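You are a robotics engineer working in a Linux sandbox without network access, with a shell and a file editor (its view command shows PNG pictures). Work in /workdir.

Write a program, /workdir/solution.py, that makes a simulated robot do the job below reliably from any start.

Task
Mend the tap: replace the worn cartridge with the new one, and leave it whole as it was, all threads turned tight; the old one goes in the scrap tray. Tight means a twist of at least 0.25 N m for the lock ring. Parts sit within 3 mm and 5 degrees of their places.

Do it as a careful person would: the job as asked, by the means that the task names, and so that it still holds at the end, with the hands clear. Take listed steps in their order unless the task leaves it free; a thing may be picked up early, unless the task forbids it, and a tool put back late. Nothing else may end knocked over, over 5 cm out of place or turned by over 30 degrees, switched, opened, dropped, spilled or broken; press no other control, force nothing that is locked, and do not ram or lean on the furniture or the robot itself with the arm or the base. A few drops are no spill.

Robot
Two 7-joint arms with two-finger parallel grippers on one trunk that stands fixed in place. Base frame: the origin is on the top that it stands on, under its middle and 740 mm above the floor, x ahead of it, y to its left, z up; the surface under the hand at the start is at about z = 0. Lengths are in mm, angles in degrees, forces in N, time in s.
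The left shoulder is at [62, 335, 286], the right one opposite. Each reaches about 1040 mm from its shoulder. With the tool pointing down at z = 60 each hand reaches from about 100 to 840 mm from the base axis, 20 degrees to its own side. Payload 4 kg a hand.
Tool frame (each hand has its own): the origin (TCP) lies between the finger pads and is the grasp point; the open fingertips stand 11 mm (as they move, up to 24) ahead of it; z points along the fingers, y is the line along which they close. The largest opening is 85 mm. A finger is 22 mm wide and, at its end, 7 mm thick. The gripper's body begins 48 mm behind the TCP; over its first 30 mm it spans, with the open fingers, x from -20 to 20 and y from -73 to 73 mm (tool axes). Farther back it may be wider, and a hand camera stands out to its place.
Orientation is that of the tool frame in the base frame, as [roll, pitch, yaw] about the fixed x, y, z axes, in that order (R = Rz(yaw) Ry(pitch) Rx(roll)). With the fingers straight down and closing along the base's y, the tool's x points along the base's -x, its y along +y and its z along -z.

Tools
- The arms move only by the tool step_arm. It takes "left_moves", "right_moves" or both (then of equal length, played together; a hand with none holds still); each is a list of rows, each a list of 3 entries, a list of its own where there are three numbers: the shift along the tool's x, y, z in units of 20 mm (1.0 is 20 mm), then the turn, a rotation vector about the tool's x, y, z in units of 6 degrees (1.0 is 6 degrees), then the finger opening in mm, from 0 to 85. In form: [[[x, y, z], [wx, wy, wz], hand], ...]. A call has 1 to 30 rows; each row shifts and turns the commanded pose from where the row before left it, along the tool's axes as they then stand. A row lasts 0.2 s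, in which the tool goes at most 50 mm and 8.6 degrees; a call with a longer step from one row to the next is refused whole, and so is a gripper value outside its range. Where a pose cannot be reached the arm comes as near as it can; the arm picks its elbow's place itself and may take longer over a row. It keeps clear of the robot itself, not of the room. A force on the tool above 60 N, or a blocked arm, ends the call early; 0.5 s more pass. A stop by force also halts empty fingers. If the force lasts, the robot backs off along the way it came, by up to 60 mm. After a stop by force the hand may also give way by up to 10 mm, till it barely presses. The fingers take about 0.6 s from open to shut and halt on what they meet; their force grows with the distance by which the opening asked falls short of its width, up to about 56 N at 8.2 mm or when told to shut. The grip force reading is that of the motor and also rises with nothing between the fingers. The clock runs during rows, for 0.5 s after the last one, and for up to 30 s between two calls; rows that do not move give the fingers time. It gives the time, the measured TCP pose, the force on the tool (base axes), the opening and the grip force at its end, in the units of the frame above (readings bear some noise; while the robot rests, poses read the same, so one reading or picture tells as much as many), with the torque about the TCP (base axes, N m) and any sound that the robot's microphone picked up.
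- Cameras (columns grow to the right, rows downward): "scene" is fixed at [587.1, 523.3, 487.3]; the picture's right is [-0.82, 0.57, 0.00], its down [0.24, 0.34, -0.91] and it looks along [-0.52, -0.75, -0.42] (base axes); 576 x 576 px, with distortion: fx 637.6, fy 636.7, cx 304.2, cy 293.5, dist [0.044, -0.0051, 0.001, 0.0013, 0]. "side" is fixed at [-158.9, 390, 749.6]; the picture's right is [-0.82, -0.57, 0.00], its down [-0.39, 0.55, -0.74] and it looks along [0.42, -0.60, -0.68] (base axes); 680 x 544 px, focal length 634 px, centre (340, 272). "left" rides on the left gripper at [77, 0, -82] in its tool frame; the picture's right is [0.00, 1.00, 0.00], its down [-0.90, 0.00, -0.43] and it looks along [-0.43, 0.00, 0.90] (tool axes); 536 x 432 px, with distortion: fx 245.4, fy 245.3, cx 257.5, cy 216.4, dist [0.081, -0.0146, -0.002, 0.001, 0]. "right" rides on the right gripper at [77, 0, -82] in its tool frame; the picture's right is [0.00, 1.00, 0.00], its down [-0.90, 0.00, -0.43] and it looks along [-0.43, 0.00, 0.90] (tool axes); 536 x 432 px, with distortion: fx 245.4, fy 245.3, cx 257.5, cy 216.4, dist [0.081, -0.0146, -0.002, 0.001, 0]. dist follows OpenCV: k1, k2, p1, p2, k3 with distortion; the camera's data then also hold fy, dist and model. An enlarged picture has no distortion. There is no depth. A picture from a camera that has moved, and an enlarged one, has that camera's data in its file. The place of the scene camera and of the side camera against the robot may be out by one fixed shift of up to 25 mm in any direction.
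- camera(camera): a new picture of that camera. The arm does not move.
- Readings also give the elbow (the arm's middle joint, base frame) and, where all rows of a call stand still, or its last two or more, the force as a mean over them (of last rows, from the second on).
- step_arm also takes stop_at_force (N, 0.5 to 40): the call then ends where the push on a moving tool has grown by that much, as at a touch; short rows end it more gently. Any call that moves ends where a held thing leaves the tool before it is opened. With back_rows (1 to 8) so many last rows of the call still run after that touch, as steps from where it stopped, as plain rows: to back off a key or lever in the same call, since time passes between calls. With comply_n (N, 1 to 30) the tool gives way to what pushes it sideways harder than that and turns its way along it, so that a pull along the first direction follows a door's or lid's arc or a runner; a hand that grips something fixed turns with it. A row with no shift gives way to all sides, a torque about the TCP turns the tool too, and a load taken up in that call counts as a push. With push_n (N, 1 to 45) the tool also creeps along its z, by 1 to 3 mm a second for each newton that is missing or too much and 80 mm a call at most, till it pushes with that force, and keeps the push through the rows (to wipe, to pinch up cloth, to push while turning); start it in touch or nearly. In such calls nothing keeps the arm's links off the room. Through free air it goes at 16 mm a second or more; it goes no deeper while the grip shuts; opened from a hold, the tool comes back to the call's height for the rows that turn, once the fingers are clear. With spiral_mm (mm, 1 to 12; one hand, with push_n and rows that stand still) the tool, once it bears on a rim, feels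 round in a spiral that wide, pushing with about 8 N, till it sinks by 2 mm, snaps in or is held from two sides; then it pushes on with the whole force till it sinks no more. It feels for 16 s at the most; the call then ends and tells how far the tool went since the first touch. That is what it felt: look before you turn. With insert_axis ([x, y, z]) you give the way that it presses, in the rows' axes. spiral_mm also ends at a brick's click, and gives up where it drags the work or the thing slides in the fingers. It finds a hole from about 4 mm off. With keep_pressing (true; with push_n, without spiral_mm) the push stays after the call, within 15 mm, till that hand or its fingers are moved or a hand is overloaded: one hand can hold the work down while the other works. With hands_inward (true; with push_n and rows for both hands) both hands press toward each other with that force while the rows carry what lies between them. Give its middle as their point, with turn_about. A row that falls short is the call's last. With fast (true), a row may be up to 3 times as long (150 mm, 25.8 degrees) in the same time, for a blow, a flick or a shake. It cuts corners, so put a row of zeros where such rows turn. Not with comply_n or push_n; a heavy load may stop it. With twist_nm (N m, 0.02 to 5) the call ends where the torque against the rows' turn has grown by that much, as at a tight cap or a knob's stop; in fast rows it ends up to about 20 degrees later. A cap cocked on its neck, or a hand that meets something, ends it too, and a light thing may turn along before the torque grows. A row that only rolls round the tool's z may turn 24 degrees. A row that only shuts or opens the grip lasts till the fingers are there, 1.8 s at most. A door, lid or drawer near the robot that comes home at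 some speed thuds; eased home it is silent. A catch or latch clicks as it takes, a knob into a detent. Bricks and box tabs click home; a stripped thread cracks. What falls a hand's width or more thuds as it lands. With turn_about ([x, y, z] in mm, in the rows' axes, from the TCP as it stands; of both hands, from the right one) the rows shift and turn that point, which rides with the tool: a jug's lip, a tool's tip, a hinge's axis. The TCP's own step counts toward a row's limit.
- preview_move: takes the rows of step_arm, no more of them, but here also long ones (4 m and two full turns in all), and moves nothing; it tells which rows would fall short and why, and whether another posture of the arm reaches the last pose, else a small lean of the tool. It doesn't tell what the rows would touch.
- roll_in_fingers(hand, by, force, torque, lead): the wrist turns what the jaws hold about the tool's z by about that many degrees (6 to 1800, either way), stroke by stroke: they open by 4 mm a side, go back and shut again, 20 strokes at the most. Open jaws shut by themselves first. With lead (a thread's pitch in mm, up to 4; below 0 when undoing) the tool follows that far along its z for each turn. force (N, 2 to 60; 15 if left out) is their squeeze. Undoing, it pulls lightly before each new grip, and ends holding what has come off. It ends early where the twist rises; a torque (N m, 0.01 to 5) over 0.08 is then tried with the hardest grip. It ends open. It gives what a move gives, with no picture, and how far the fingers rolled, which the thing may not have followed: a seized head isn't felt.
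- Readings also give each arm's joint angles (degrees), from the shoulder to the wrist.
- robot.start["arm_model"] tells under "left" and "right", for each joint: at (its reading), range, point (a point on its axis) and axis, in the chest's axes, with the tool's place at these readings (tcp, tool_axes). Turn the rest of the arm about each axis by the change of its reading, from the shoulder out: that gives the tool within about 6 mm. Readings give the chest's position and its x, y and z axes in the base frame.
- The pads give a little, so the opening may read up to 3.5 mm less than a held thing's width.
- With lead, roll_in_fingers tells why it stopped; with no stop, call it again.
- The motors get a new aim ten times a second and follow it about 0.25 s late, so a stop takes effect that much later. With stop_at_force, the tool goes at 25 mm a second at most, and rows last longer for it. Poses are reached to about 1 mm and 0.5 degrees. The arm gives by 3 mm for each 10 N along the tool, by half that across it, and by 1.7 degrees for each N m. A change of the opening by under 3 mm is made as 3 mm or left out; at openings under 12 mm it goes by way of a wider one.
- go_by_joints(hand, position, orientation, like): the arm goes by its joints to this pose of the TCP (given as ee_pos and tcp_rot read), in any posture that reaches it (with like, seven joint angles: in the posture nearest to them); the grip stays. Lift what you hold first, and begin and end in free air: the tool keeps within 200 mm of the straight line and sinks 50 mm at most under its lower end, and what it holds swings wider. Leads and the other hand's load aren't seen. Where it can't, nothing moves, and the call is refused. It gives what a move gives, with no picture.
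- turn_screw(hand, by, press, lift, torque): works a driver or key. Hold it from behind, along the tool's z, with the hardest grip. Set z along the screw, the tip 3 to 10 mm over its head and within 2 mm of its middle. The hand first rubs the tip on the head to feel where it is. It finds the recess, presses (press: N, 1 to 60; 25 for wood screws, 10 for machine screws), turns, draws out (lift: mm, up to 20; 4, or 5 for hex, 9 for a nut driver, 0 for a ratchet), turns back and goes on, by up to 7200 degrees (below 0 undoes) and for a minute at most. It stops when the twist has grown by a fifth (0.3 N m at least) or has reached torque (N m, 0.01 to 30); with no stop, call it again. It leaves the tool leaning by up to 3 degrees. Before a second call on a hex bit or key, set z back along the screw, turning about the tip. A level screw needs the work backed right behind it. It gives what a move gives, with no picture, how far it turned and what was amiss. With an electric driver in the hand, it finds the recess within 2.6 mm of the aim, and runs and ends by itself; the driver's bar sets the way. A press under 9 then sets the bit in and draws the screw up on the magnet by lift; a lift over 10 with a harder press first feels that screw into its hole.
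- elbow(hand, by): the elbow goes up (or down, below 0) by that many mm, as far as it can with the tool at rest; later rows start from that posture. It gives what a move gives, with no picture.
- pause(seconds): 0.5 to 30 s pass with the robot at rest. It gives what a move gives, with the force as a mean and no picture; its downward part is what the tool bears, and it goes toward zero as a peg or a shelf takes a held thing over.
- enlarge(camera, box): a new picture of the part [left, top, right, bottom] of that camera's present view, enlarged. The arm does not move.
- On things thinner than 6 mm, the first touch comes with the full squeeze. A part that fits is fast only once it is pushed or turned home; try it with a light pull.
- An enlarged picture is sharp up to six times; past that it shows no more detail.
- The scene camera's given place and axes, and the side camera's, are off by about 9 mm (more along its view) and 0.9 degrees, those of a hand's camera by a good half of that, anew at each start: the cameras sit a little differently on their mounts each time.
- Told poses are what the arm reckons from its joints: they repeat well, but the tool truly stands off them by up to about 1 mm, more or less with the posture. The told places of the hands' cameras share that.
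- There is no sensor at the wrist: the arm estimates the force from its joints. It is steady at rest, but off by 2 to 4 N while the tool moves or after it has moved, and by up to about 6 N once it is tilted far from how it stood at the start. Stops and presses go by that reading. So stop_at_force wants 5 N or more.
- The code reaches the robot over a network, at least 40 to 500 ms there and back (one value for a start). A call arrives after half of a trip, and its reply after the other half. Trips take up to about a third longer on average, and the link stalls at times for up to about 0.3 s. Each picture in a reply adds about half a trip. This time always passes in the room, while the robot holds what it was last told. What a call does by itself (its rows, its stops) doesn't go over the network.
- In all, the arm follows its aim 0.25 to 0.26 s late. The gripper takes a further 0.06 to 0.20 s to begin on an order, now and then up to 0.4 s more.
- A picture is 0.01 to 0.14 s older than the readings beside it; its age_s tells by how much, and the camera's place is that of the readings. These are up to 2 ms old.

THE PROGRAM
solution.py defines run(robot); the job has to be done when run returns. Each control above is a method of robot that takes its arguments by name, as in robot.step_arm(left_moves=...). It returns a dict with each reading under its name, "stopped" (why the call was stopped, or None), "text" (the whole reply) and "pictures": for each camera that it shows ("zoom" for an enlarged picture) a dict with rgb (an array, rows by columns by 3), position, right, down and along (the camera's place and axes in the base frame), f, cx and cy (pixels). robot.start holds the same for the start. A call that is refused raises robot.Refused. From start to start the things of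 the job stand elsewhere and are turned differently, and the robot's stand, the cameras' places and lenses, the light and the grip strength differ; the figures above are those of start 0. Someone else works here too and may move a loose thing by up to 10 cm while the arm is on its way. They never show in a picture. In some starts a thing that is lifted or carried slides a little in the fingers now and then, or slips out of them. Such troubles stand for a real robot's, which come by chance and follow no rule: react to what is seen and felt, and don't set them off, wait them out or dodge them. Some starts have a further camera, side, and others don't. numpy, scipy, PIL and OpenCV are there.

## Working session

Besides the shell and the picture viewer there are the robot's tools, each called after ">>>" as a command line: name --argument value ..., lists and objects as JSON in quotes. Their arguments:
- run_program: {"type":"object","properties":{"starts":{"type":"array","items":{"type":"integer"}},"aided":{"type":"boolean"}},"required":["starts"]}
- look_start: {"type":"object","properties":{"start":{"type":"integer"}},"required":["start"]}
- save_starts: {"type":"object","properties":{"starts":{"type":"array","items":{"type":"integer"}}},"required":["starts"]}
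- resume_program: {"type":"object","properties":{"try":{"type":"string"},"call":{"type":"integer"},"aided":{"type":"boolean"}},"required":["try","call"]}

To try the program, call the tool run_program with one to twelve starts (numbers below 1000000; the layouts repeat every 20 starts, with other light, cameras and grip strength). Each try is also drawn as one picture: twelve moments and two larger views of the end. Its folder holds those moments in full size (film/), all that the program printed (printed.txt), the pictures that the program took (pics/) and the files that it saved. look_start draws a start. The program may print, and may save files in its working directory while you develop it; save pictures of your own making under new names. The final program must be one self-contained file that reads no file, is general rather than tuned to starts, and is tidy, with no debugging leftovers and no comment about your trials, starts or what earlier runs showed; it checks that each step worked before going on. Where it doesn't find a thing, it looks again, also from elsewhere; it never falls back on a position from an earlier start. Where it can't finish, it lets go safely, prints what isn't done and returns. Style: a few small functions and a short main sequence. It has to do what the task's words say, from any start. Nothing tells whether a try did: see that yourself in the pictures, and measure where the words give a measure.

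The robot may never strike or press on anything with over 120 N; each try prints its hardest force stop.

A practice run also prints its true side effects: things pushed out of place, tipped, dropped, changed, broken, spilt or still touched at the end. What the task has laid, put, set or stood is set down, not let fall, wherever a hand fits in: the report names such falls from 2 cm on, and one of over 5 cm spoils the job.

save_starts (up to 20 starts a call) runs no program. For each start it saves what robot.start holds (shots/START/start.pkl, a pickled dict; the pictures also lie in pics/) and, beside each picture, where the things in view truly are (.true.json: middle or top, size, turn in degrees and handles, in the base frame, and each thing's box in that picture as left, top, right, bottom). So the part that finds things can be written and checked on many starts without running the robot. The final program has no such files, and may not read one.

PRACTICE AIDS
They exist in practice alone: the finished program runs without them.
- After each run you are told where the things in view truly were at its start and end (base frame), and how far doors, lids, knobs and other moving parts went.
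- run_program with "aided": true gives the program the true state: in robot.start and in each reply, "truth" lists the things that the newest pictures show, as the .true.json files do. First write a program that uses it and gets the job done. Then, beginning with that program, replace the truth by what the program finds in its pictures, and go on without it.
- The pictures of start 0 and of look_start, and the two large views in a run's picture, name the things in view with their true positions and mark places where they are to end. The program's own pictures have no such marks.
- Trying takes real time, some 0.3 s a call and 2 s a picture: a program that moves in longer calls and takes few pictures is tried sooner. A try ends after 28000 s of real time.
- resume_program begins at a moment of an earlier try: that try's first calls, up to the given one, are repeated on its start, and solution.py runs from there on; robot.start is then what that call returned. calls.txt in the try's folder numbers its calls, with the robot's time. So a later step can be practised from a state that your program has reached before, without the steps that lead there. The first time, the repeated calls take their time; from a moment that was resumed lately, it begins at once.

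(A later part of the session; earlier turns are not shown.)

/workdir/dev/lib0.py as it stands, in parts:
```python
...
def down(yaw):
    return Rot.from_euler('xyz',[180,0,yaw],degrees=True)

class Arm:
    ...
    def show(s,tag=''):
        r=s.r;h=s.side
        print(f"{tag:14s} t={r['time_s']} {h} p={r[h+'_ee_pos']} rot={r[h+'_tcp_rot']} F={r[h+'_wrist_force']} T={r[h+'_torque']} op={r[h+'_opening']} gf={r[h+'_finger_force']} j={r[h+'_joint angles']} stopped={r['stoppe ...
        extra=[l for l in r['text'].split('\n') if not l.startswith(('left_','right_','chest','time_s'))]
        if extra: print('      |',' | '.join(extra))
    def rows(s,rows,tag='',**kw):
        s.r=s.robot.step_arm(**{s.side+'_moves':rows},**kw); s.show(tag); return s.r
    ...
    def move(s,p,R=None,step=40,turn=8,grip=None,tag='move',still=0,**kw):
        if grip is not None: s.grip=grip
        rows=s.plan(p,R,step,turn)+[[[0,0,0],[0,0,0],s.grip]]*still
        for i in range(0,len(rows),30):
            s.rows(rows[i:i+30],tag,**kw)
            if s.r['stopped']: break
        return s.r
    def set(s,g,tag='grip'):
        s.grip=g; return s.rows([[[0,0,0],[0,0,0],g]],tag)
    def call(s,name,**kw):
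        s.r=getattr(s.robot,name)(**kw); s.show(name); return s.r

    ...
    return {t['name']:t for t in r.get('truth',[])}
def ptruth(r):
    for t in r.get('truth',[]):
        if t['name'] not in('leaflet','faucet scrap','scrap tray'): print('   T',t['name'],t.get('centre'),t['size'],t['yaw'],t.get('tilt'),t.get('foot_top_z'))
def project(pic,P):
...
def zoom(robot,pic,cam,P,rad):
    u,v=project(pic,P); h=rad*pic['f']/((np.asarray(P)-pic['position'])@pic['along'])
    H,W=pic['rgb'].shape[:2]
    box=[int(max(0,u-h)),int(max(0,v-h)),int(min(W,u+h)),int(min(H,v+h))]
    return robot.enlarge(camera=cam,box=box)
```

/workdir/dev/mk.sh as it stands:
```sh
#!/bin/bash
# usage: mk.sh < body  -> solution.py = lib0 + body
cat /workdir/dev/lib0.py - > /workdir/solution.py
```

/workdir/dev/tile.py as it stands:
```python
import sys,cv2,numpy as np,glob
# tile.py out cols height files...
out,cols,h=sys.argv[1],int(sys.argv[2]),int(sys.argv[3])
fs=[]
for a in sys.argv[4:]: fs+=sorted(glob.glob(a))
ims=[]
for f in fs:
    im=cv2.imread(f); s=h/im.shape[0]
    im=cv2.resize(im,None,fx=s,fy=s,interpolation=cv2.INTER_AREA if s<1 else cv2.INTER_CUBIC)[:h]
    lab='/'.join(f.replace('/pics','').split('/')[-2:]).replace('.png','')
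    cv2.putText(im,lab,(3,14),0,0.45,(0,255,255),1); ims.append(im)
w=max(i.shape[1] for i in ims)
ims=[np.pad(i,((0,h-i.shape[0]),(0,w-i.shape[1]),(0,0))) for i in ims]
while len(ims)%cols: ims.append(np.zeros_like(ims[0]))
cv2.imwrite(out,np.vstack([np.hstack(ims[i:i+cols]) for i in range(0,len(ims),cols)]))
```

View /workdir/v/a.png

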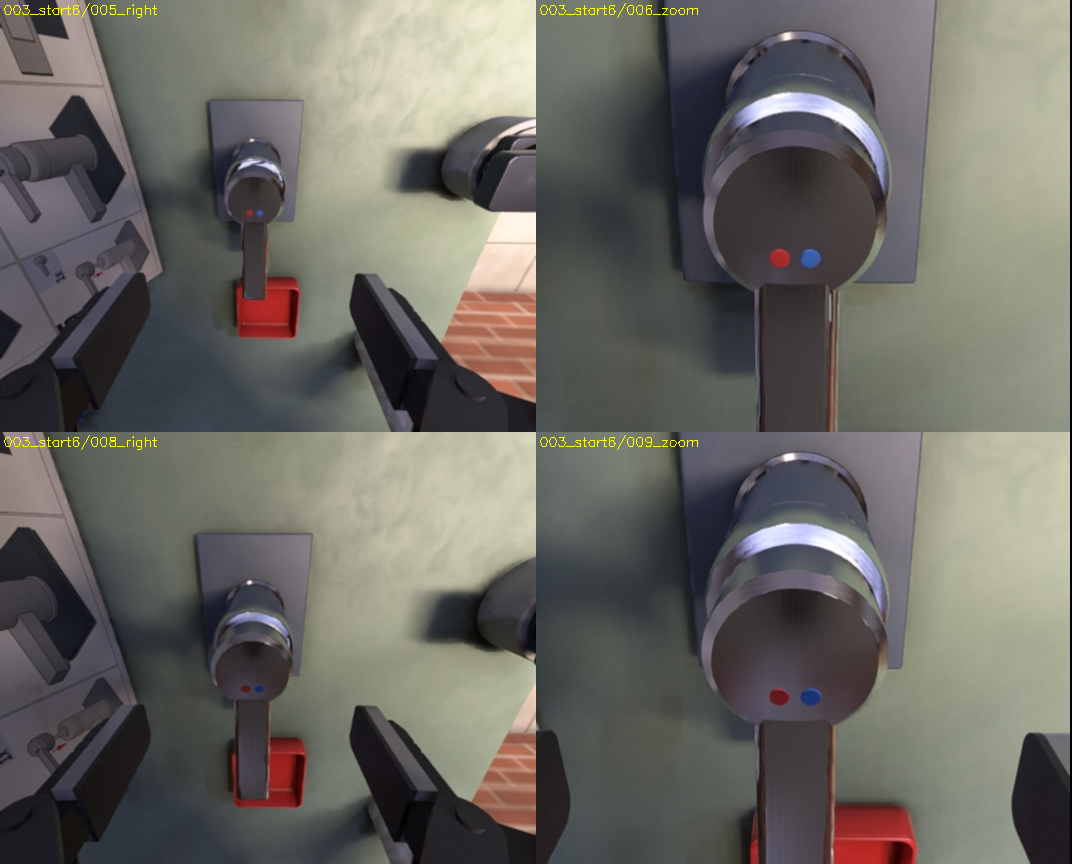

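```bash
cd /workdir; python3 - <<'EOF'
import re
s=open('dev/lib0.py').read()
s=s.replace("""stopped={r['stopped']} pics={list(r.get('pictures',{}))}")""","""{'STOP '+str(r['stopped']) if r['stopped'] else ''}")""")
s=s.replace(""" j={r[h+'_joint angles']}""",""" j7={r[h+'_joint angles'][6]}""")
s=s.replace("""('left_','right_','chest','time_s')""","""('left_','right_','chest','time_s','left joints','right joints')""")
s=s.replace("""def ptruth(r):
    for t in r.get('truth',[]):
        if t['name'] not in('leaflet','faucet scrap','scrap tray'):""","""def ptruth(r,*only):
    for t in r.get('truth',[]):
        if (any(o in t['name'] for o in only) if only else t['name'] not in('leaflet','faucet scrap','scrap tray')):""")
open('dev/lib0.py','w').write(s)
EOF
dev/mk.sh <<'EOF'
def look(robot,cam,P,rad):
    pic=robot.camera(camera=cam)['pictures'][cam]
    return zoom(robot,pic,cam,P,rad)
def run(robot):
    R=Arm(robot,'right'); L=Arm(robot,'left')
    R.move([290,0,230],down(-90))
    look(robot,'scene',[290,0,170],70)
    R.move([170,-200,230],down(-90))
    R.move([170,-200,40],down(-90))
    R.move([170,-200,15],down(-90),step=3,stop_at_force=6)
    ptruth(R.r)
    R.set(85); ptruth(R.r,'lever')
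    R.move([170,-200,230],down(-90)); ptruth(R.r,'lever')
    R.move([290,-2,200],down(-90))
    r=look(robot,'right',[290,-2,120],45); ptruth(r)
    look(robot,'scene',[290,0,120],45)
    R.move([290,-2,113],down(-90),step=15)
    R.set(0)
    for i in range(6):
        R.rows([[[0,0,-0.1],[0,0,0],0]],'pull')
        ptruth(R.r,'dome','body')
    robot.camera(camera='scene')
EOF
```

```text
(no output)
```

>>> resume_program --try "003_start6" --call 19 --aided true

```text
start 6: the program ran to its end; ended at 40 s after 23 calls; force stops 0; side effects: faucet body is still touched; faucet dome is still touched; faucet lever is still touched; picture: runs/004_start6/film.png
truly, at the start (base frame, mm): new cartridge middle [278.0, -189.0, 36.0], turned 61.0 degrees; dome cover middle [290.0, 0.0, 110.0], turned -90.0 degrees; tap lever middle [290.0, 34.0, 144.0], turned -90.0 degrees; faucet scrap top [270.0, 245.0, 4.0], turned -90.0 degrees; leaflet middle [550.0, -25.0, 133.0], turned -86.0 degrees; scrap tray middle [270.0, 245.0, 15.0], turned -90.0 degrees; tap body middle [290.0, 28.0, 55.0], turned -90.0 degrees
truly, at the end (base frame, mm): new cartridge middle [278.0, -189.0, 36.0], turned 61.0 degrees; lock ring middle [290.0, -2.0, 111.0], turned -90.0 degrees; dome cover middle [289.0, -2.0, 114.0], turned -90.0 degrees; tap lever middle [140.0, -261.0, 42.0], turned 44.0 degrees; worn cartridge middle [291.0, -2.0, 110.0], turned -90.0 degrees; faucet scrap top [270.0, 245.0, 4.0], turned -90.0 degrees; tap body middle [290.0, 23.0, 58.0], turned -90.0 degrees; leaflet middle [550.0, -25.0, 133.0], turned -86.0 degrees; scrap tray middle [270.0, 245.0, 15.0], turned -90.0 degrees
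0] 61.0 0 [0.0, 71.0]
   T lock ring [290.0, -2.0, 107.0] [50.0, 50.0, 15.0] -90.0 0 [100.0, 115.0]
   T dome cover [290.0, -2.0, 110.0] [56.0, 56.0, 24.0] -90.0 0 [98.0, 122.0]
   T tap lever [140.0, -261.0, 42.0] [115.0, 48.0, 37.0] 44.0 137 [-13.0, 97.0]
   T worn cartridge [291.0, -2.0, 105.0] [35.0, 38.0, 71.0] -90.0 0 [70.0, 141.0]
   T tap body [290.0, 26.0, 55.0] [200.0, 108.0, 110.0] -90.0 0 [0.0, 110.0]
move           t=34.0 right p=[289.3, -2.0, 113.2] rot=[-179.8, 0.4, -89.8] F=[0.1, 0.6, 1.2] T=[-0.09, 0.07, -0.07] op=84.8 gf=0.0 j7=159.6 
grip           t=35.7 right p=[289.3, -1.2, 114.3] rot=[-179.8, 0.4, -89.8] F=[1.9, -0.1, 1.5] T=[-0.07, 0.73, 0.41] op=55.6 gf=50.0 j7=159.8 
pull           t=36.5 right p=[289.4, -1.2, 114.3] rot=[-179.9, 0.4, -89.8] F=[2.2, 1.0, -3.8] T=[-0.08, 0.75, 0.41] op=55.6 gf=50.8 j7=159.8 
   T dome cover [290.0, -2.0, 110.0] [56.0, 56.0, 24.0] -90.0 0 [98.0, 122.0]
   T tap body [290.0, 26.0, 55.0] [200.0, 108.0, 110.0] -90.0 0 [0.0, 110.0]
pull           t=37.2 right p=[289.4, -1.2, 114.4] rot=[-179.9, 0.4, -89.8] F=[0.1, 2.2, -12.9] T=[0.14, -0.31, -0.09] op=55.6 gf=51.1 j7=159.9 
   T dome cover [290.0, -2.0, 110.0] [56.0, 56.0, 24.0] -90.0 0 [98.0, 122.0]
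   T tap body [290.0, 26.0, 55.0] [200.0, 108.0, 110.0] -90.0 0 [0.0, 110.0]
pull           t=38.0 right p=[289.3, -1.3, 114.4] rot=[-179.9, 0.4, -89.8] F=[1.3, 2.5, -18.4] T=[0.25, 0.13, -0.02] op=55.6 gf=50.8 j7=160.0 
   T dome cover [290.0, -2.0, 110.0] [56.0, 56.0, 24.0] -90.0 0 [98.0, 122.0]
   T tap body [290.0, 26.0, 55.0] [200.0, 108.0, 110.0] -90.0 0 [0.0, 110.0]
pull           t=38.8 right p=[289.2, -2.5, 114.5] rot=[-180.0, 0.3, -89.9] F=[0.8, 1.3, -22.7] T=[-0.09, 0.06, 0.08] op=55.6 gf=50.3 j7=159.9 
   T dome cover [289.0, -3.0, 110.0] [56.0, 56.0, 24.0] -90.0 0 [98.0, 122.0]
   T tap body [289.0, 25.0, 55.0] [200.0, 108.0, 110.0] -90.0 0 [0.0, 110.0]
pull           t=39.6 right p=[289.5, -1.1, 116.2] rot=[180.0, 0.2, -89.8] F=[0.5, 0.4, -24.4] T=[-0.18, 0.12, 0.03] op=55.6 gf=50.6 j7=160.2 
   T dome cover [290.0, -2.0, 112.0] [56.0, 56.0, 24.0] -90.0 1 [99.0, 124.0]
   T tap body [290.0, 25.0, 56.0] [200.0, 108.0, 110.0] -90.0 1 [-1.0, 113.0]
pull           t=40.3 right p=[289.4, -1.8, 118.7] rot=[-179.9, 0.2, -89.9] F=[0.6, -0.6, -24.6] T=[-0.03, 0.07, -0.03] op=55.6 gf=50.7 j7=160.3 
   T dome cover [290.0, -2.0, 114.0] [56.0, 56.0, 24.0] -90.0 3 [101.0, 128.0]
   T tap body [290.0, 23.0, 58.0] [200.0, 108.0, 110.0] -90.0 3 [-2.0, 118.0]
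```

```bash
cd /workdir; cat runs/004_start6/printed.txt | grep -v "new cartridge" | cut -c1-220 | head -24; cat runs/004_start6/calls.txt | tail -25 | tr '\n' ';'; python3 dev/tile.py v/a.png 3 500 'runs/004_start6/pics/*zoom.png' 'runs/004_start6/pics/*scene.png' 
```

```text
move           t=20.9 right p=[289.9, -0.6, 230.8] rot=[180.0, 0.2, -90.0] F=[-0.2, 0.4, -2.5] T=[-0.11, -0.13, -0.05] op=48.0 gf=47.8 j7=165.2 
move           t=23.0 right p=[169.6, -199.5, 230.1] rot=[179.9, -0.1, -90.0] F=[0.2, 2.4, -0.5] T=[-0.44, 0.05, -0.06] op=48.0 gf=47.9 j7=153.8 
move           t=25.2 right p=[171.0, -199.7, 135.4] rot=[179.8, -0.6, -90.4] F=[-0.3, -1.0, -1.1] T=[0.11, -0.1, -0.05] op=48.0 gf=47.9 j7=175.5 
      | right hand out of reach, approached as far as the arm can: row 3 (row 3: joint 4, 7 at its end (1 is at the shoulder); short by 19.0 mm and 1.0 degrees)
move           t=26.4 right p=[171.5, -198.0, 131.0] rot=[179.8, -0.6, -90.8] F=[0.1, -1.9, 0.1] T=[0.27, 0.06, 0.02] op=48.0 gf=47.8 j7=174.5 
      | right hand out of reach, approached as far as the arm can: row 3 (row 3: joint 4, 7 at its end (1 is at the shoulder); short by 5.0 mm and 0.0 degrees)
move           t=27.6 right p=[173.2, -197.0, 126.7] rot=[179.3, -0.9, -90.8] F=[-1.4, -1.1, -0.9] T=[0.12, -0.27, 0.08] op=48.0 gf=48.2 j7=169.5 
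      | right hand out of reach, approached as far as the arm can: row 3 (row 3: joint 4 at its end (1 is at the shoulder); short by 5.0 mm and 0.0 degrees)
   T lock ring [290.0, -2.0, 107.0] [50.0, 50.0, 15.0] -90.0 0 [100.0, 115.0]
   T dome cover [290.0, -2.0, 110.0] [56.0, 56.0, 24.0] -90.0 0 [98.0, 122.0]
   T tap lever [174.0, -164.0, 122.0] [115.0, 48.0, 37.0] -91.0 1 [102.0, 141.0]
   T worn cartridge [291.0, -2.0, 105.0] [35.0, 38.0, 71.0] -90.0 0 [70.0, 141.0]
   T tap body [290.0, 26.0, 55.0] [200.0, 108.0, 110.0] -90.0 0 [0.0, 110.0]
grip           t=28.8 right p=[172.8, -196.6, 126.5] rot=[179.3, -0.9, -90.9] F=[-1.0, -1.0, 0.0] T=[0.1, -0.14, 0.0] op=84.8 gf=0.1 j7=169.3 
      | heard: thud
   T tap lever [140.0, -261.0, 42.0] [115.0, 48.0, 37.0] 44.0 136 [-13.0, 98.0]
move           t=30.0 right p=[169.1, -200.0, 230.4] rot=[179.8, 0.2, -89.9] F=[1.1, 0.4, -2.5] T=[-0.08, 0.18, 0.0] op=84.8 gf=0.1 j7=170.4 
   T tap lever [140.0, -261.0, 42.0] [115.0, 48.0, 37.0] 44.0 136 [-13.0, 97.0]
move           t=31.8 right p=[291.2, -1.9, 199.0] rot=[179.8, -0.4, -89.9] F=[-0.1, 0.3, -0.4] T=[-0.01, -0.03, -0.06] op=84.8 gf=0.0 j7=166.5 
   T lock ring [290.0, -2.0, 107.0] [50.0, 50.0, 15.0] -90.0 0 [100.0, 115.0]
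   T dome cover [290.0, -2.0, 110.0] [56.0, 56.0, 24.0] -90.0 0 [98.0, 122.0]
   T tap lever [140.0, -261.0, 42.0] [115.0, 48.0, 37.0] 44.0 137 [-13.0, 97.0]
   T worn cartridge [291.0, -2.0, 105.0] [35.0, 38.0, 71.0] -90.0 0 [70.0, 141.0]
   T tap body [290.0, 26.0, 55.0] [200.0, 108.0, 110.0] -90.0 0 [0.0, 110.0]
18 19.1 s step_arm;19 19.9 s step_arm;20 20.9 s step_arm;21 20.9 s camera;22 21.0 s enlarge;23 23.0 s step_arm;24 25.2 s step_arm;25 26.4 s step_arm;26 27.6 s step_arm;27 28.8 s step_arm;28 30.0 s step_arm;29 31.8 s step_arm;30 31.9 s camera;31 32.0 s enlarge;32 32.1 s camera;33 32.2 s enlarge;34 34.0 s step_arm;35 35.7 s step_arm;36 36.5 s step_arm;37 37.2 s step_arm;38 38.0 s step_arm;39 38.8 s step_arm;40 39.6 s step_arm;41 40.3 s step_arm;42 40.4 s camera;
```

View /workdir/v/a.png

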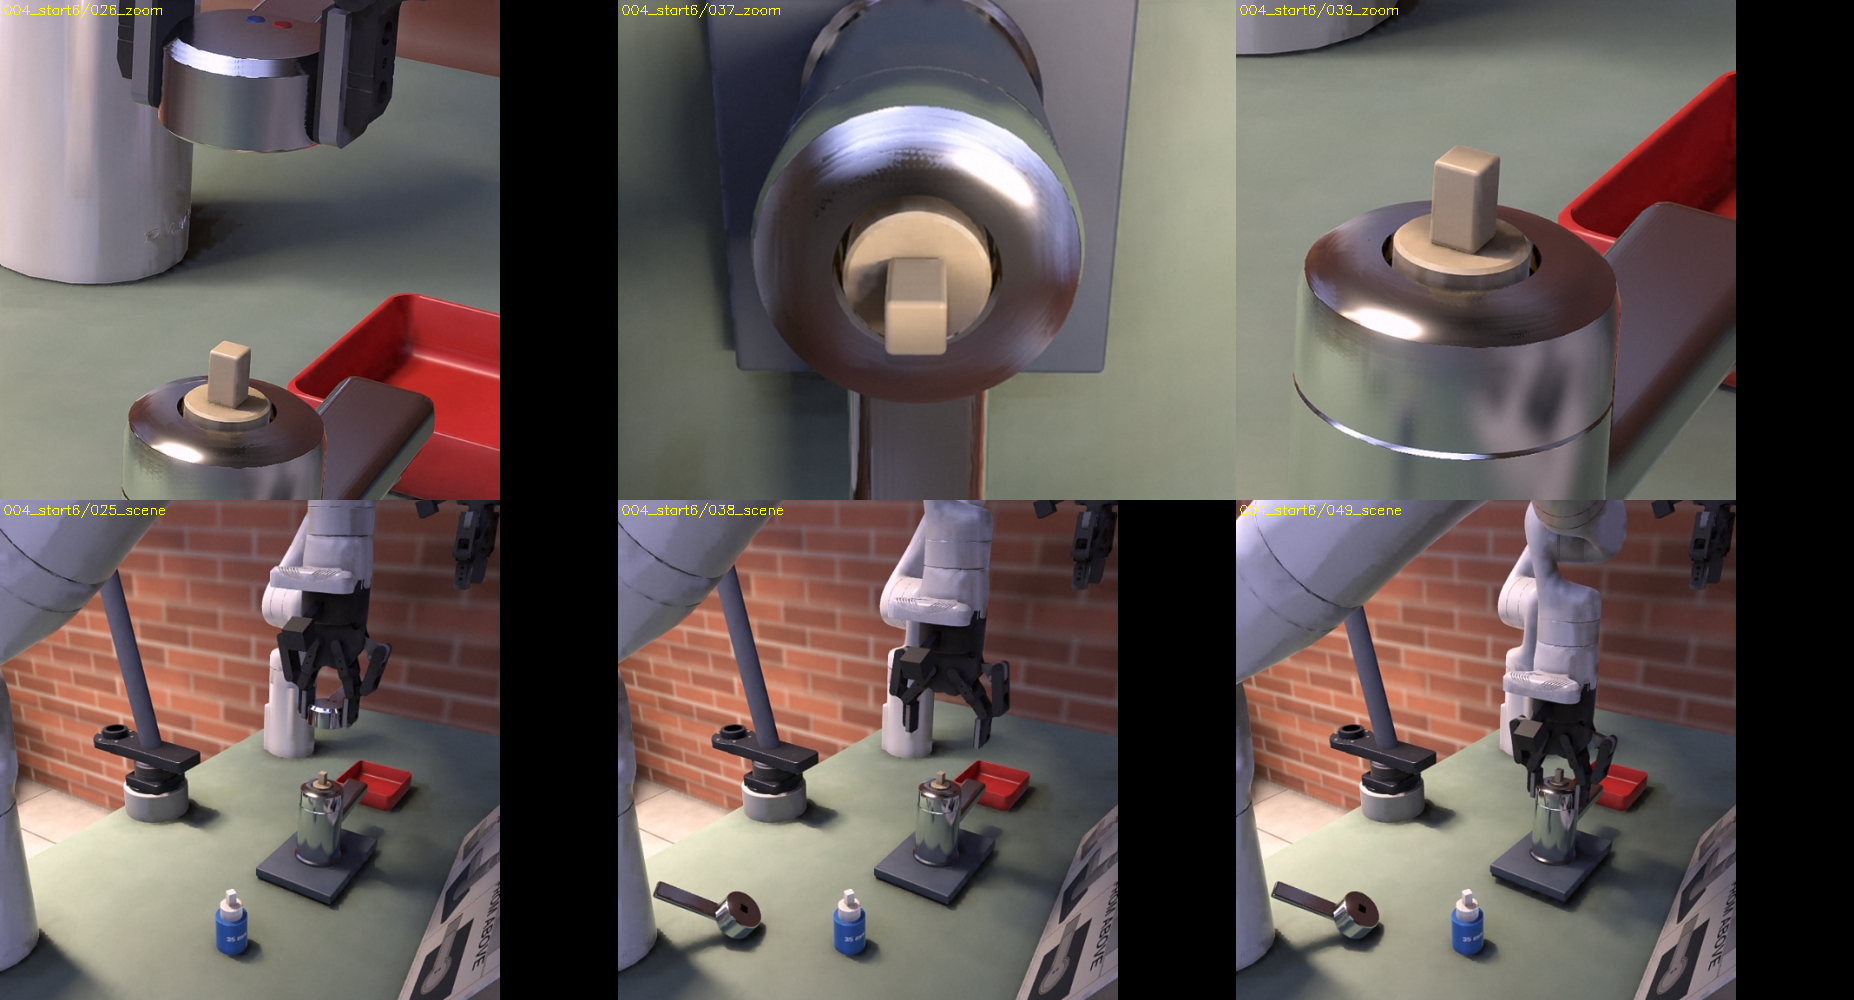

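```bash
cd /workdir; cat >> dev/lib0.py <<'EOF'
def look(robot,cam,P,rad):
    pic=robot.camera(camera=cam)['pictures'][cam]
    return zoom(robot,pic,cam,P,rad)
EOF
dev/mk.sh <<'EOF'
def run(robot):
    R=Arm(robot,'right'); L=Arm(robot,'left')
    R.move([290,-2,122],down(-90),step=15)
    R.set(0)
    look(robot,'scene',[290,0,120],45)
    for i in range(6):
        R.rows([[[0,0,-0.1],[0,0,0],0]],'pull')
        ptruth(R.r,'dome','body')
    robot.camera(camera='scene')
EOF
```

```text
(no output)
```

>>> resume_program --try "004_start6" --call 29 --aided true

```text
start 6: the program ran to its end; ended at 40 s after 11 calls; force stops 0; side effects: faucet dome is still touched; faucet lever is still touched; picture: runs/005_start6/film.png
truly, at the start (base frame, mm): new cartridge middle [278.0, -189.0, 36.0], turned 61.0 degrees; dome cover middle [290.0, 0.0, 110.0], turned -90.0 degrees; tap lever middle [290.0, 34.0, 144.0], turned -90.0 degrees; faucet scrap top [270.0, 245.0, 4.0], turned -90.0 degrees; leaflet middle [550.0, -25.0, 133.0], turned -86.0 degrees; scrap tray middle [270.0, 245.0, 15.0], turned -90.0 degrees; tap body middle [290.0, 28.0, 55.0], turned -90.0 degrees
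truly, at the end (base frame, mm): new cartridge middle [278.0, -189.0, 36.0], turned 61.0 degrees; lock ring middle [290.0, -2.0, 107.0], turned -90.0 degrees; dome cover middle [290.0, -2.0, 122.0], turned -90.0 degrees; tap lever middle [140.0, -261.0, 42.0], turned 44.0 degrees; worn cartridge middle [291.0, -2.0, 105.0], turned -90.0 degrees; faucet scrap top [270.0, 245.0, 4.0], turned -90.0 degrees; tap body middle [290.0, 26.0, 55.0], turned -90.0 degrees; leaflet middle [550.0, -25.0, 133.0], turned -86.0 degrees; scrap tray middle [270.0, 245.0, 15.0], turned -90.0 degrees
move           t=33.6 right p=[290.3, -1.7, 122.3] rot=[-179.7, 0.4, -89.8] F=[-1.9, -0.4, 1.2] T=[-0.04, -0.2, 0.06] op=84.8 gf=0.0 j7=160.5 
grip           t=35.3 right p=[289.5, -1.5, 122.9] rot=[-179.9, 0.2, -89.8] F=[-3.3, -1.9, 1.2] T=[-0.01, -0.06, 0.1] op=56.0 gf=49.9 j7=160.7 
pull           t=36.3 right p=[289.5, -1.5, 122.9] rot=[-179.9, 0.2, -89.7] F=[-3.6, -1.6, -3.2] T=[0.17, -0.08, 0.08] op=56.0 gf=50.2 j7=160.7 
   T dome cover [290.0, -2.0, 110.0] [56.0, 56.0, 24.0] -90.0 0 [98.0, 122.0]
   T tap body [290.0, 26.0, 55.0] [200.0, 108.0, 110.0] -90.0 0 [0.0, 110.0]
pull           t=37.0 right p=[290.5, -1.1, 127.4] rot=[-179.7, -0.1, -89.8] F=[-3.3, -1.5, -1.1] T=[-0.05, -0.17, -0.08] op=56.0 gf=50.2 j7=161.1 
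      | heard: pop
   T dome cover [290.0, -2.0, 115.0] [56.0, 56.0, 24.0] -90.0 0 [103.0, 127.0]
   T tap body [290.0, 26.0, 55.0] [200.0, 108.0, 110.0] -90.0 0 [0.0, 110.0]
pull           t=37.8 right p=[290.4, -1.4, 128.3] rot=[-179.7, 0.0, -89.8] F=[-2.2, -0.4, -2.3] T=[-0.14, -0.24, -0.03] op=56.0 gf=50.7 j7=161.1 
   T dome cover [290.0, -2.0, 116.0] [56.0, 56.0, 24.0] -90.0 0 [103.0, 128.0]
   T tap body [290.0, 26.0, 55.0] [200.0, 108.0, 110.0] -90.0 0 [0.0, 110.0]
pull           t=38.6 right p=[290.1, -0.9, 130.5] rot=[-179.7, 0.0, -89.8] F=[-1.9, 0.2, -2.9] T=[-0.13, -0.13, -0.06] op=56.0 gf=50.4 j7=161.2 
   T dome cover [290.0, -2.0, 118.0] [56.0, 56.0, 24.0] -90.0 0 [106.0, 130.0]
   T tap body [290.0, 26.0, 55.0] [200.0, 108.0, 110.0] -90.0 0 [0.0, 110.0]
pull           t=39.4 right p=[290.3, -0.9, 132.6] rot=[-179.7, 0.0, -89.8] F=[-1.6, 0.9, -2.8] T=[-0.18, -0.04, -0.05] op=56.0 gf=50.5 j7=161.4 
   T dome cover [290.0, -2.0, 120.0] [56.0, 56.0, 24.0] -90.0 0 [108.0, 132.0]
   T tap body [290.0, 26.0, 55.0] [200.0, 108.0, 110.0] -90.0 0 [0.0, 110.0]
pull           t=40.1 right p=[290.2, -1.4, 135.4] rot=[-179.7, 0.0, -89.8] F=[-1.6, 0.9, -2.9] T=[-0.2, -0.18, -0.04] op=56.0 gf=50.3 j7=161.7 
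   T dome cover [290.0, -2.0, 122.0] [56.0, 56.0, 24.0] -90.0 0 [110.0, 135.0]
   T tap body [290.0, 26.0, 55.0] [200.0, 108.0, 110.0] -90.0 0 [0.0, 110.0]
```

```bash
cd /workdir; dev/mk.sh <<'EOF'
def run(robot):
    R=Arm(robot,'right'); L=Arm(robot,'left')
    R.move([290,-2,200],down(-90))
    R.move([340,-290,200],down(-90))
    R.move([340,-290,40],down(-90))
    R.move([340,-290,15],down(-90),step=3,stop_at_force=6)
    ptruth(R.r,'dome')
    R.set(75)
    R.move([340,-290,100],down(-90)); ptruth(R.r,'dome')
    look(robot,'right',[340,-290,20],45)
    R.move([340,-290,200],down(-90))
    R.move([290,-2,190],down(-90))
    look(robot,'right',[290,-2,115],45)
    look(robot,'scene',[290,0,115],45)
    R.move([290,-2,123],down(-90),step=15)
    R.call('roll_in_fingers',hand='right',by=-720,force=40,lead=-1.5)
    ptruth(R.r,'ring','body')
    look(robot,'scene',[290,0,115],45)
EOF
```

```text
(no output)
```

>>> resume_program --try "005_start6" --call 39 --aided true

```text
start 6: the program ran to its end; ended at 120 s after 18 calls; force stops 0; side effects: faucet lever is still touched; picture: runs/006_start6/film.png
truly, at the start (base frame, mm): new cartridge middle [278.0, -189.0, 36.0], turned 61.0 degrees; dome cover middle [290.0, 0.0, 110.0], turned -90.0 degrees; tap lever middle [290.0, 34.0, 144.0], turned -90.0 degrees; faucet scrap top [270.0, 245.0, 4.0], turned -90.0 degrees; leaflet middle [550.0, -25.0, 133.0], turned -86.0 degrees; scrap tray middle [270.0, 245.0, 15.0], turned -90.0 degrees; tap body middle [290.0, 28.0, 55.0], turned -90.0 degrees
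truly, at the end (base frame, mm): new cartridge middle [278.0, -189.0, 36.0], turned 61.0 degrees; lock ring middle [290.0, -2.0, 110.0], turned 100.0 degrees; dome cover middle [340.0, -291.0, 12.0], turned -90.0 degrees; tap lever middle [141.0, -261.0, 41.0], turned 45.0 degrees; worn cartridge middle [291.0, -2.0, 106.0], turned -90.0 degrees; faucet scrap top [270.0, 245.0, 4.0], turned -90.0 degrees; tap body middle [290.0, 26.0, 55.0], turned -90.0 degrees; leaflet middle [550.0, -25.0, 133.0], turned -86.0 degrees; scrap tray middle [270.0, 245.0, 15.0], turned -90.0 degrees
move           t=41.1 right p=[289.6, -2.9, 200.5] rot=[-179.9, 0.4, -90.3] F=[-1.4, -0.1, -2.4] T=[-0.11, -0.23, -0.03] op=56.0 gf=50.2 j7=165.8 
move           t=44.0 right p=[340.3, -289.4, 199.8] rot=[180.0, -0.2, -90.1] F=[-0.2, 1.4, -0.7] T=[-0.28, -0.1, -0.05] op=56.0 gf=50.2 j7=175.1 
move           t=46.2 right p=[340.5, -289.9, 40.2] rot=[180.0, 0.0, -89.6] F=[0.1, 0.1, 0.5] T=[0.02, -0.08, 0.03] op=56.0 gf=50.3 j7=171.4 
move           t=48.3 right p=[340.1, -290.7, 24.8] rot=[180.0, 0.0, -90.1] F=[-0.8, 0.8, 1.3] T=[-0.1, -0.05, 0.06] op=56.0 gf=50.2 j7=171.7 STOP stopped in row 8 (right hand): the force on the tool changed by as much as was asked; the commanded pose now lies on the row's line, as far along as the tool got
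      | stopped in row 8 (right hand): the force on the tool changed by as much as was asked; the commanded pose now lies on the row's line, as far along as the tool got
   T dome cover [340.0, -291.0, 12.0] [56.0, 56.0, 24.0] -90.0 0 [0.0, 24.0]
grip           t=49.3 right p=[340.1, -290.7, 24.7] rot=[180.0, 0.0, -90.1] F=[-0.5, 0.6, 0.8] T=[-0.09, -0.03, 0.06] op=74.8 gf=0.1 j7=171.7 
move           t=50.2 right p=[338.9, -289.4, 99.9] rot=[-179.9, 0.0, -90.1] F=[0.1, 0.1, -2.0] T=[-0.22, -0.11, 0.07] op=74.8 gf=0.0 j7=172.9 
   T dome cover [340.0, -291.0, 12.0] [56.0, 56.0, 24.0] -90.0 0 [0.0, 24.0]
move           t=51.7 right p=[340.5, -289.9, 200.5] rot=[-179.9, 0.1, -90.1] F=[-0.7, -1.0, -1.5] T=[0.13, -0.18, -0.03] op=74.8 gf=0.1 j7=174.9 
move           t=53.8 right p=[288.6, -2.1, 190.2] rot=[179.8, -0.2, -89.7] F=[-0.4, -2.2, -0.8] T=[0.14, -0.17, -0.01] op=74.8 gf=0.1 j7=153.5 
move           t=55.8 right p=[290.3, -2.2, 122.6] rot=[-179.8, 0.2, -90.2] F=[-1.1, -0.6, -1.3] T=[0.02, -0.16, -0.04] op=74.8 gf=0.0 j7=149.6 
roll_in_fingers t=119.7 right p=[289.5, -2.4, 125.1] rot=[179.7, 0.3, -79.6] F=[-2.2, -1.4, -1.3] T=[0.03, -0.27, -0.06] op=74.8 gf=0.2 j7=167.9 
      | fingers rolled: -551.0 | strokes: 5
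   T lock ring [290.0, -2.0, 110.0] [50.0, 50.0, 15.0] 100.0 0 [103.0, 118.0]
   T tap body [290.0, 26.0, 55.0] [200.0, 108.0, 110.0] -90.0 0 [0.0, 110.0]
```

```bash
cd /workdir; cat runs/006_start6/calls.txt | tail -8 | tr '\n' ';'; python3 dev/tile.py v/a.png 2 500 'runs/006_start6/pics/*zoom.png' 
```

```text
50 53.9 s camera;51 54.0 s enlarge;52 54.1 s camera;53 54.2 s enlarge;54 55.8 s step_arm;55 119.7 s roll_in_fingers;56 119.9 s camera;57 120.0 s enlarge;
```

View /workdir/v/a.png

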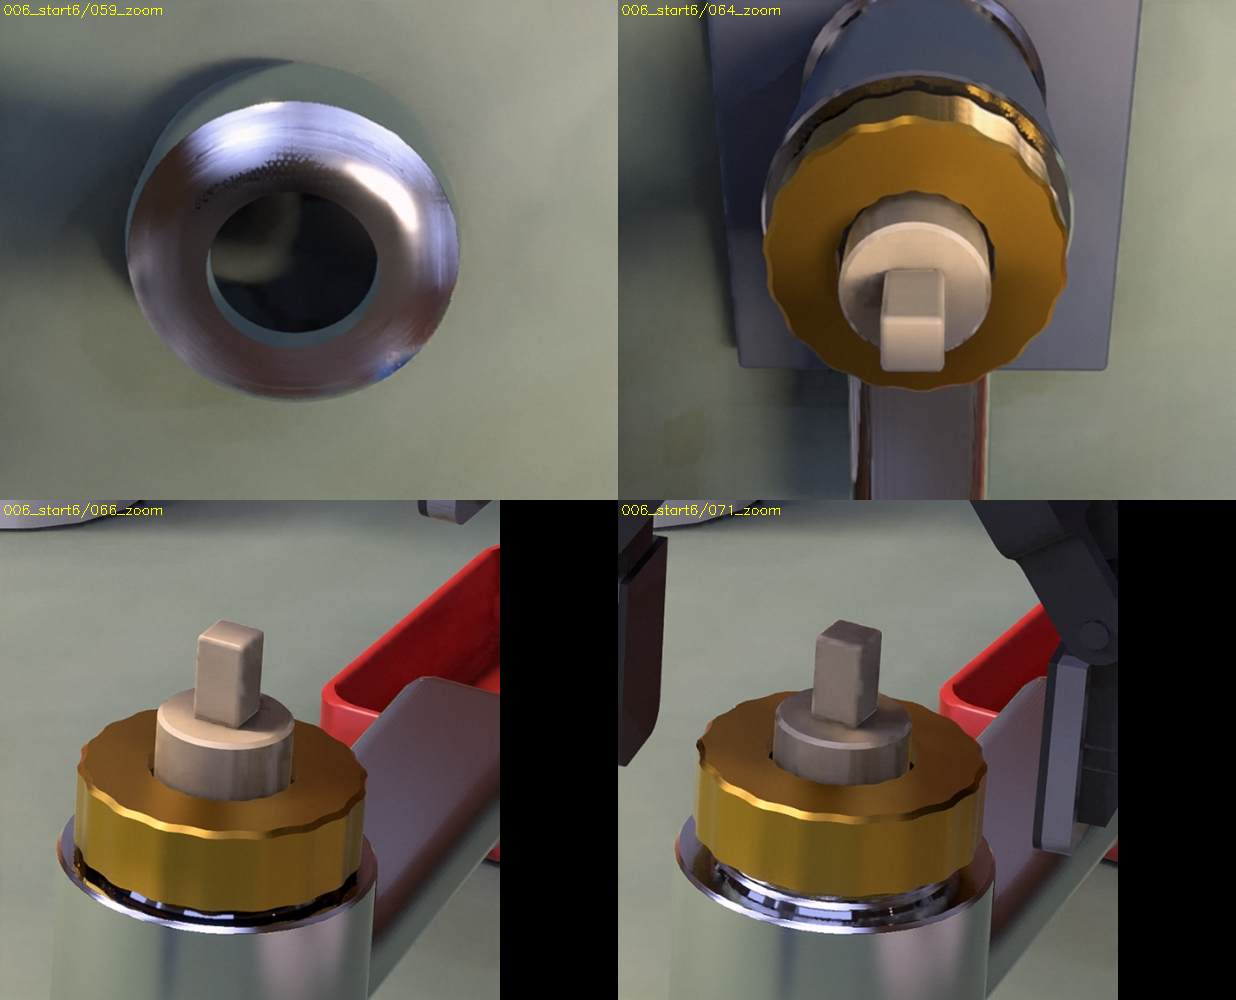

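```bash
cd /workdir; dev/mk.sh <<'EOF'
def run(robot):
    R=Arm(robot,'right'); L=Arm(robot,'left')
    for i in range(4):
        r=R.call('roll_in_fingers',hand='right',by=-720,force=40,lead=-2)
        print({k:v for k,v in r.items() if not k.startswith(('left','right','chest','text','truth'))})
        ptruth(R.r,'ring','body','worn')
        if r['right_finger_force']>3: break
    look(robot,'scene',[290,0,115],45)
EOF
```

```text
(no output)
```

>>> resume_program --try "006_start6" --call 55 --aided true

```text
start 6: the program ran to its end; ended at 243 s after 6 calls; force stops 0; side effects: faucet lever is still touched; picture: runs/007_start6/film.png
truly, at the start (base frame, mm): new cartridge middle [278.0, -189.0, 36.0], turned 61.0 degrees; dome cover middle [290.0, 0.0, 110.0], turned -90.0 degrees; tap lever middle [290.0, 34.0, 144.0], turned -90.0 degrees; faucet scrap top [270.0, 245.0, 4.0], turned -90.0 degrees; leaflet middle [550.0, -25.0, 133.0], turned -86.0 degrees; scrap tray middle [270.0, 245.0, 15.0], turned -90.0 degrees; tap body middle [290.0, 28.0, 55.0], turned -90.0 degrees
truly, at the end (base frame, mm): new cartridge middle [278.0, -189.0, 36.0], turned 61.0 degrees; lock ring middle [290.0, -2.0, 113.0], turned 88.0 degrees; dome cover middle [340.0, -291.0, 12.0], turned -90.0 degrees; tap lever middle [141.0, -260.0, 40.0], turned 45.0 degrees; worn cartridge middle [291.0, -2.0, 106.0], turned -90.0 degrees; faucet scrap top [270.0, 245.0, 4.0], turned -90.0 degrees; tap body middle [290.0, 26.0, 55.0], turned -90.0 degrees; leaflet middle [550.0, -25.0, 133.0], turned -86.0 degrees; scrap tray middle [270.0, 245.0, 15.0], turned -90.0 degrees
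.03] op=74.8 gf=0.1 j7=164.1 
      | fingers rolled: -710.0 | strokes: 5
{'stopped': None, 'time_s': 193.6, 'fingers rolled': -710.0, 'strokes': 5, 'pictures': {}}
   T lock ring [290.0, -2.0, 113.0] [50.0, 50.0, 15.0] 91.0 0 [106.0, 121.0]
   T worn cartridge [291.0, -2.0, 106.0] [35.0, 38.0, 71.0] -90.0 0 [70.0, 141.0]
   T tap body [290.0, 26.0, 55.0] [200.0, 108.0, 110.0] -90.0 0 [0.0, 110.0]
roll_in_fingers t=216.6 right p=[289.5, -2.2, 128.6] rot=[-179.9, -0.1, 98.8] F=[-1.2, -0.1, -0.5] T=[-0.05, -0.18, 0.08] op=75.2 gf=0.1 j7=23.9 STOP it turns too hard, or the strokes slip, at about 1.24 N m
      | fingers rolled: -7.0 | strokes: 2 | stopped: it turns too hard, or the strokes slip, at about 1.24 N m
{'stopped': 'it turns too hard, or the strokes slip, at about 1.24 N m', 'time_s': 216.6, 'fingers rolled': -7.0, 'strokes': 2, 'pictures': {}}
   T lock ring [290.0, -2.0, 113.0] [50.0, 50.0, 15.0] 88.0 0 [106.0, 121.0]
   T worn cartridge [291.0, -2.0, 106.0] [35.0, 38.0, 71.0] -90.0 0 [70.0, 141.0]
   T tap body [290.0, 26.0, 55.0] [200.0, 108.0, 110.0] -90.0 0 [0.0, 110.0]
roll_in_fingers t=229.8 right p=[289.8, -3.0, 129.0] rot=[179.9, 0.0, 119.4] F=[-0.8, 1.0, -2.3] T=[-0.21, -0.05, 0.08] op=64.4 gf=0.1 j7=40.5 STOP it turns too hard, or the strokes slip, at about 1.23 N m
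      | fingers rolled: -22.0 | strokes: 2 | stopped: it turns too hard, or the strokes slip, at about 1.23 N m
{'stopped': 'it turns too hard, or the strokes slip, at about 1.23 N m', 'time_s': 229.8, 'fingers rolled': -22.0, 'strokes': 2, 'pictures': {}}
   T lock ring [290.0, -2.0, 113.0] [50.0, 50.0, 15.0] 88.0 0 [106.0, 121.0]
   T worn cartridge [291.0, -2.0, 106.0] [35.0, 38.0, 71.0] -90.0 0 [70.0, 141.0]
   T tap body [290.0, 26.0, 55.0] [200.0, 108.0, 110.0] -90.0 0 [0.0, 110.0]
roll_in_fingers t=243.0 right p=[291.1, -4.0, 129.0] rot=[179.8, -0.2, 140.2] F=[-0.8, 2.3, -2.1] T=[-0.46, -0.15, -0.01] op=64.4 gf=0.0 j7=57.7 STOP it turns too hard, or the strokes slip, at about 1.21 N m
      | fingers rolled: -22.0 | strokes: 2 | stopped: it turns too hard, or the strokes slip, at about 1.21 N m
{'stopped': 'it turns too hard, or the strokes slip, at about 1.21 N m', 'time_s': 243.0, 'fingers rolled': -22.0, 'strokes': 2, 'pictures': {}}
   T lock ring [290.0, -2.0, 113.0] [50.0, 50.0, 15.0] 88.0 0 [106.0, 121.0]
   T worn cartridge [291.0, -2.0, 106.0] [35.0, 38.0, 71.0] -90.0 0 [70.0, 141.0]
   T tap body [290.0, 26.0, 55.0] [200.0, 108.0, 110.0] -90.0 0 [0.0, 110.0]
```

```bash
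cd /workdir; cat runs/007_start6/printed.txt | head -3; cat runs/007_start6/calls.txt | tail -8 | tr '\n' ';'; python3 dev/tile.py v/a.png 2 576 'runs/007_start6/pics/*zoom.png' 'runs/007_start6/pics/*scene.png'
```

```text
roll_in_fingers t=193.6 right p=[289.6, -2.1, 128.9] rot=[-180.0, -0.1, -88.9] F=[-0.7, -0.5, 0.1] T=[0.08, 0.01, 0.03] op=74.8 gf=0.1 j7=164.1 
      | fingers rolled: -710.0 | strokes: 5
{'stopped': None, 'time_s': 193.6, 'fingers rolled': -710.0, 'strokes': 5, 'pictures': {}}
54 55.8 s step_arm;55 119.7 s roll_in_fingers;56 193.6 s roll_in_fingers;57 216.6 s roll_in_fingers;58 229.8 s roll_in_fingers;59 243.0 s roll_in_fingers;60 243.1 s camera;61 243.2 s enlarge;
```

View /workdir/v/a.png

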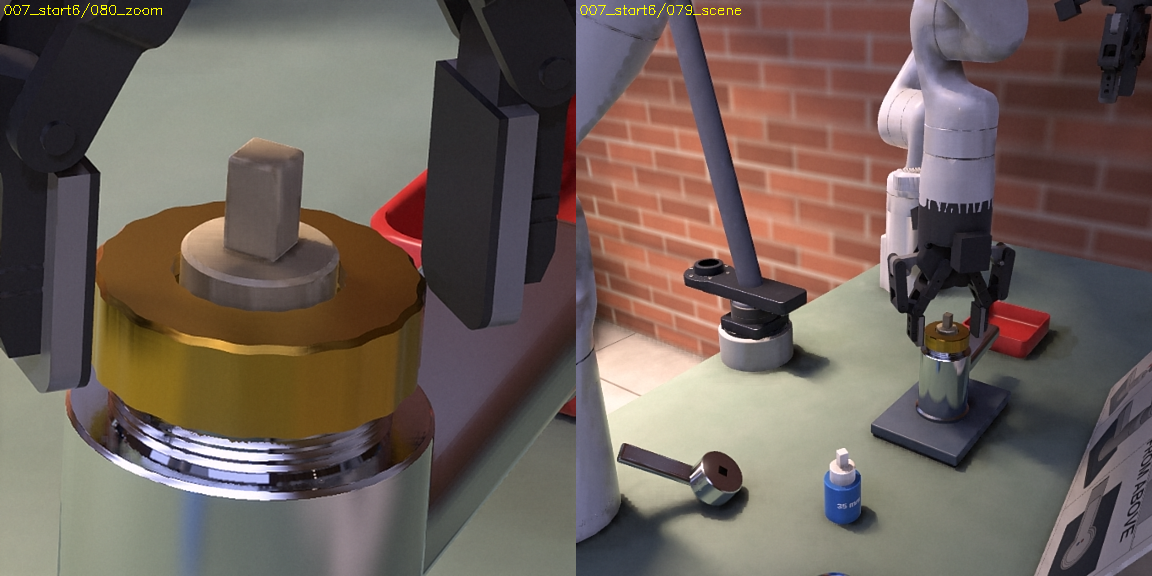

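```bash
cd /workdir; dev/mk.sh <<'EOF'
def run(robot):
    R=Arm(robot,'right'); L=Arm(robot,'left')
    R.set(0); ptruth(R.r,'ring')
    for i in range(3):
        R.rows([[[0,0,-0.075],[0,0,0],0]],'pull'); ptruth(R.r,'ring')
    for i in range(8):
        R.rows([[[0,0,0],[0,0,-0.5],0]],'turn'); ptruth(R.r,'ring')
    look(robot,'scene',[290,0,115],45)
EOF
```

```text
(no output)
```

>>> resume_program --try "007_start6" --call 56 --aided true

```text
start 6: the program ran to its end; ended at 204 s after 14 calls; force stops 0; side effects: faucet ring is still touched; faucet lever is still touched; picture: runs/008_start6/film.png
truly, at the start (base frame, mm): new cartridge middle [278.0, -189.0, 36.0], turned 61.0 degrees; dome cover middle [290.0, 0.0, 110.0], turned -90.0 degrees; tap lever middle [290.0, 34.0, 144.0], turned -90.0 degrees; faucet scrap top [270.0, 245.0, 4.0], turned -90.0 degrees; leaflet middle [550.0, -25.0, 133.0], turned -86.0 degrees; scrap tray middle [270.0, 245.0, 15.0], turned -90.0 degrees; tap body middle [290.0, 28.0, 55.0], turned -90.0 degrees
truly, at the end (base frame, mm): new cartridge middle [278.0, -189.0, 36.0], turned 61.0 degrees; lock ring middle [291.0, -2.0, 118.0], turned 115.0 degrees; dome cover middle [340.0, -291.0, 12.0], turned -90.0 degrees; tap lever middle [141.0, -260.0, 40.0], turned 45.0 degrees; worn cartridge middle [291.0, -2.0, 106.0], turned -90.0 degrees; faucet scrap top [270.0, 245.0, 4.0], turned -90.0 degrees; tap body middle [290.0, 26.0, 55.0], turned -90.0 degrees; leaflet middle [550.0, -25.0, 133.0], turned -86.0 degrees; scrap tray middle [270.0, 245.0, 15.0], turned -90.0 degrees
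.0, 50.0, 15.0] 91.0 0 [106.0, 121.0]
pull           t=196.1 right p=[289.6, -2.1, 128.8] rot=[-180.0, -0.1, -88.9] F=[-0.7, 0.6, -5.9] T=[0.11, -0.08, 0.04] op=50.0 gf=50.5 j7=164.1 
   T lock ring [290.0, -2.0, 113.0] [50.0, 50.0, 15.0] 91.0 0 [106.0, 121.0]
pull           t=196.8 right p=[289.7, -2.2, 131.6] rot=[-180.0, -0.1, -88.9] F=[-1.5, -0.1, -2.4] T=[0.02, -0.29, -0.06] op=50.0 gf=50.6 j7=164.4 
   T lock ring [290.0, -2.0, 116.0] [50.0, 50.0, 15.0] 91.0 0 [109.0, 124.0]
pull           t=197.6 right p=[290.4, -1.7, 133.6] rot=[-180.0, -0.1, -88.9] F=[-1.2, -0.5, -3.0] T=[0.02, -0.28, -0.02] op=50.0 gf=51.1 j7=164.6 
   T lock ring [291.0, -2.0, 118.0] [50.0, 50.0, 15.0] 91.0 0 [111.0, 126.0]
turn           t=198.4 right p=[290.0, -1.8, 133.3] rot=[-180.0, -0.1, -85.7] F=[-2.1, -1.3, -1.0] T=[0.17, -0.28, -0.09] op=50.0 gf=50.1 j7=167.3 
   T lock ring [290.0, -2.0, 118.0] [50.0, 50.0, 15.0] 94.0 0 [110.0, 125.0]
turn           t=199.2 right p=[290.0, -1.9, 133.6] rot=[-180.0, -0.1, -82.9] F=[-1.8, 0.1, -0.6] T=[-0.12, -0.36, 0.01] op=50.0 gf=50.3 j7=169.7 
   T lock ring [290.0, -2.0, 118.0] [50.0, 50.0, 15.0] 97.0 0 [111.0, 126.0]
turn           t=199.9 right p=[290.2, -1.9, 133.1] rot=[-180.0, -0.1, -79.9] F=[-1.5, 1.1, 0.2] T=[-0.3, -0.18, 0.08] op=50.0 gf=50.7 j7=172.3 
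   T lock ring [290.0, -2.0, 118.0] [50.0, 50.0, 15.0] 100.0 0 [110.0, 125.0]
turn           t=200.7 right p=[290.0, -2.1, 133.0] rot=[179.9, 0.1, -76.7] F=[-1.6, 1.6, -0.7] T=[-0.21, -0.12, 0.04] op=50.0 gf=50.2 j7=173.9 
   T lock ring [290.0, -3.0, 117.0] [50.0, 50.0, 15.0] 103.0 0 [110.0, 125.0]
turn           t=201.5 right p=[289.5, -1.6, 133.4] rot=[179.9, 0.2, -74.0] F=[-0.9, 0.7, -0.1] T=[-0.05, -0.26, 0.02] op=50.0 gf=50.0 j7=175.1 
   T lock ring [290.0, -2.0, 118.0] [50.0, 50.0, 15.0] 106.0 0 [110.0, 125.0]
turn           t=202.2 right p=[289.7, -1.6, 133.1] rot=[179.9, 0.1, -71.1] F=[-1.7, 0.2, -1.3] T=[-0.05, -0.23, 0.06] op=50.0 gf=50.6 j7=174.9 
   T lock ring [290.0, -2.0, 117.0] [50.0, 50.0, 15.0] 109.0 0 [110.0, 125.0]
turn           t=203.0 right p=[289.5, -2.4, 133.5] rot=[179.8, 0.2, -67.8] F=[-1.5, 0.4, -1.0] T=[-0.05, -0.13, 0.05] op=50.0 gf=50.6 j7=175.3 
   T lock ring [290.0, -2.0, 118.0] [50.0, 50.0, 15.0] 112.0 0 [110.0, 126.0]
turn           t=203.8 right p=[289.5, -2.5, 133.2] rot=[179.8, -0.2, -64.7] F=[-1.9, 1.4, -0.8] T=[-0.24, -0.28, -0.02] op=50.0 gf=50.6 j7=175.3 
   T lock ring [290.0, -3.0, 118.0] [50.0, 50.0, 15.0] 115.0 0 [110.0, 125.0]
```

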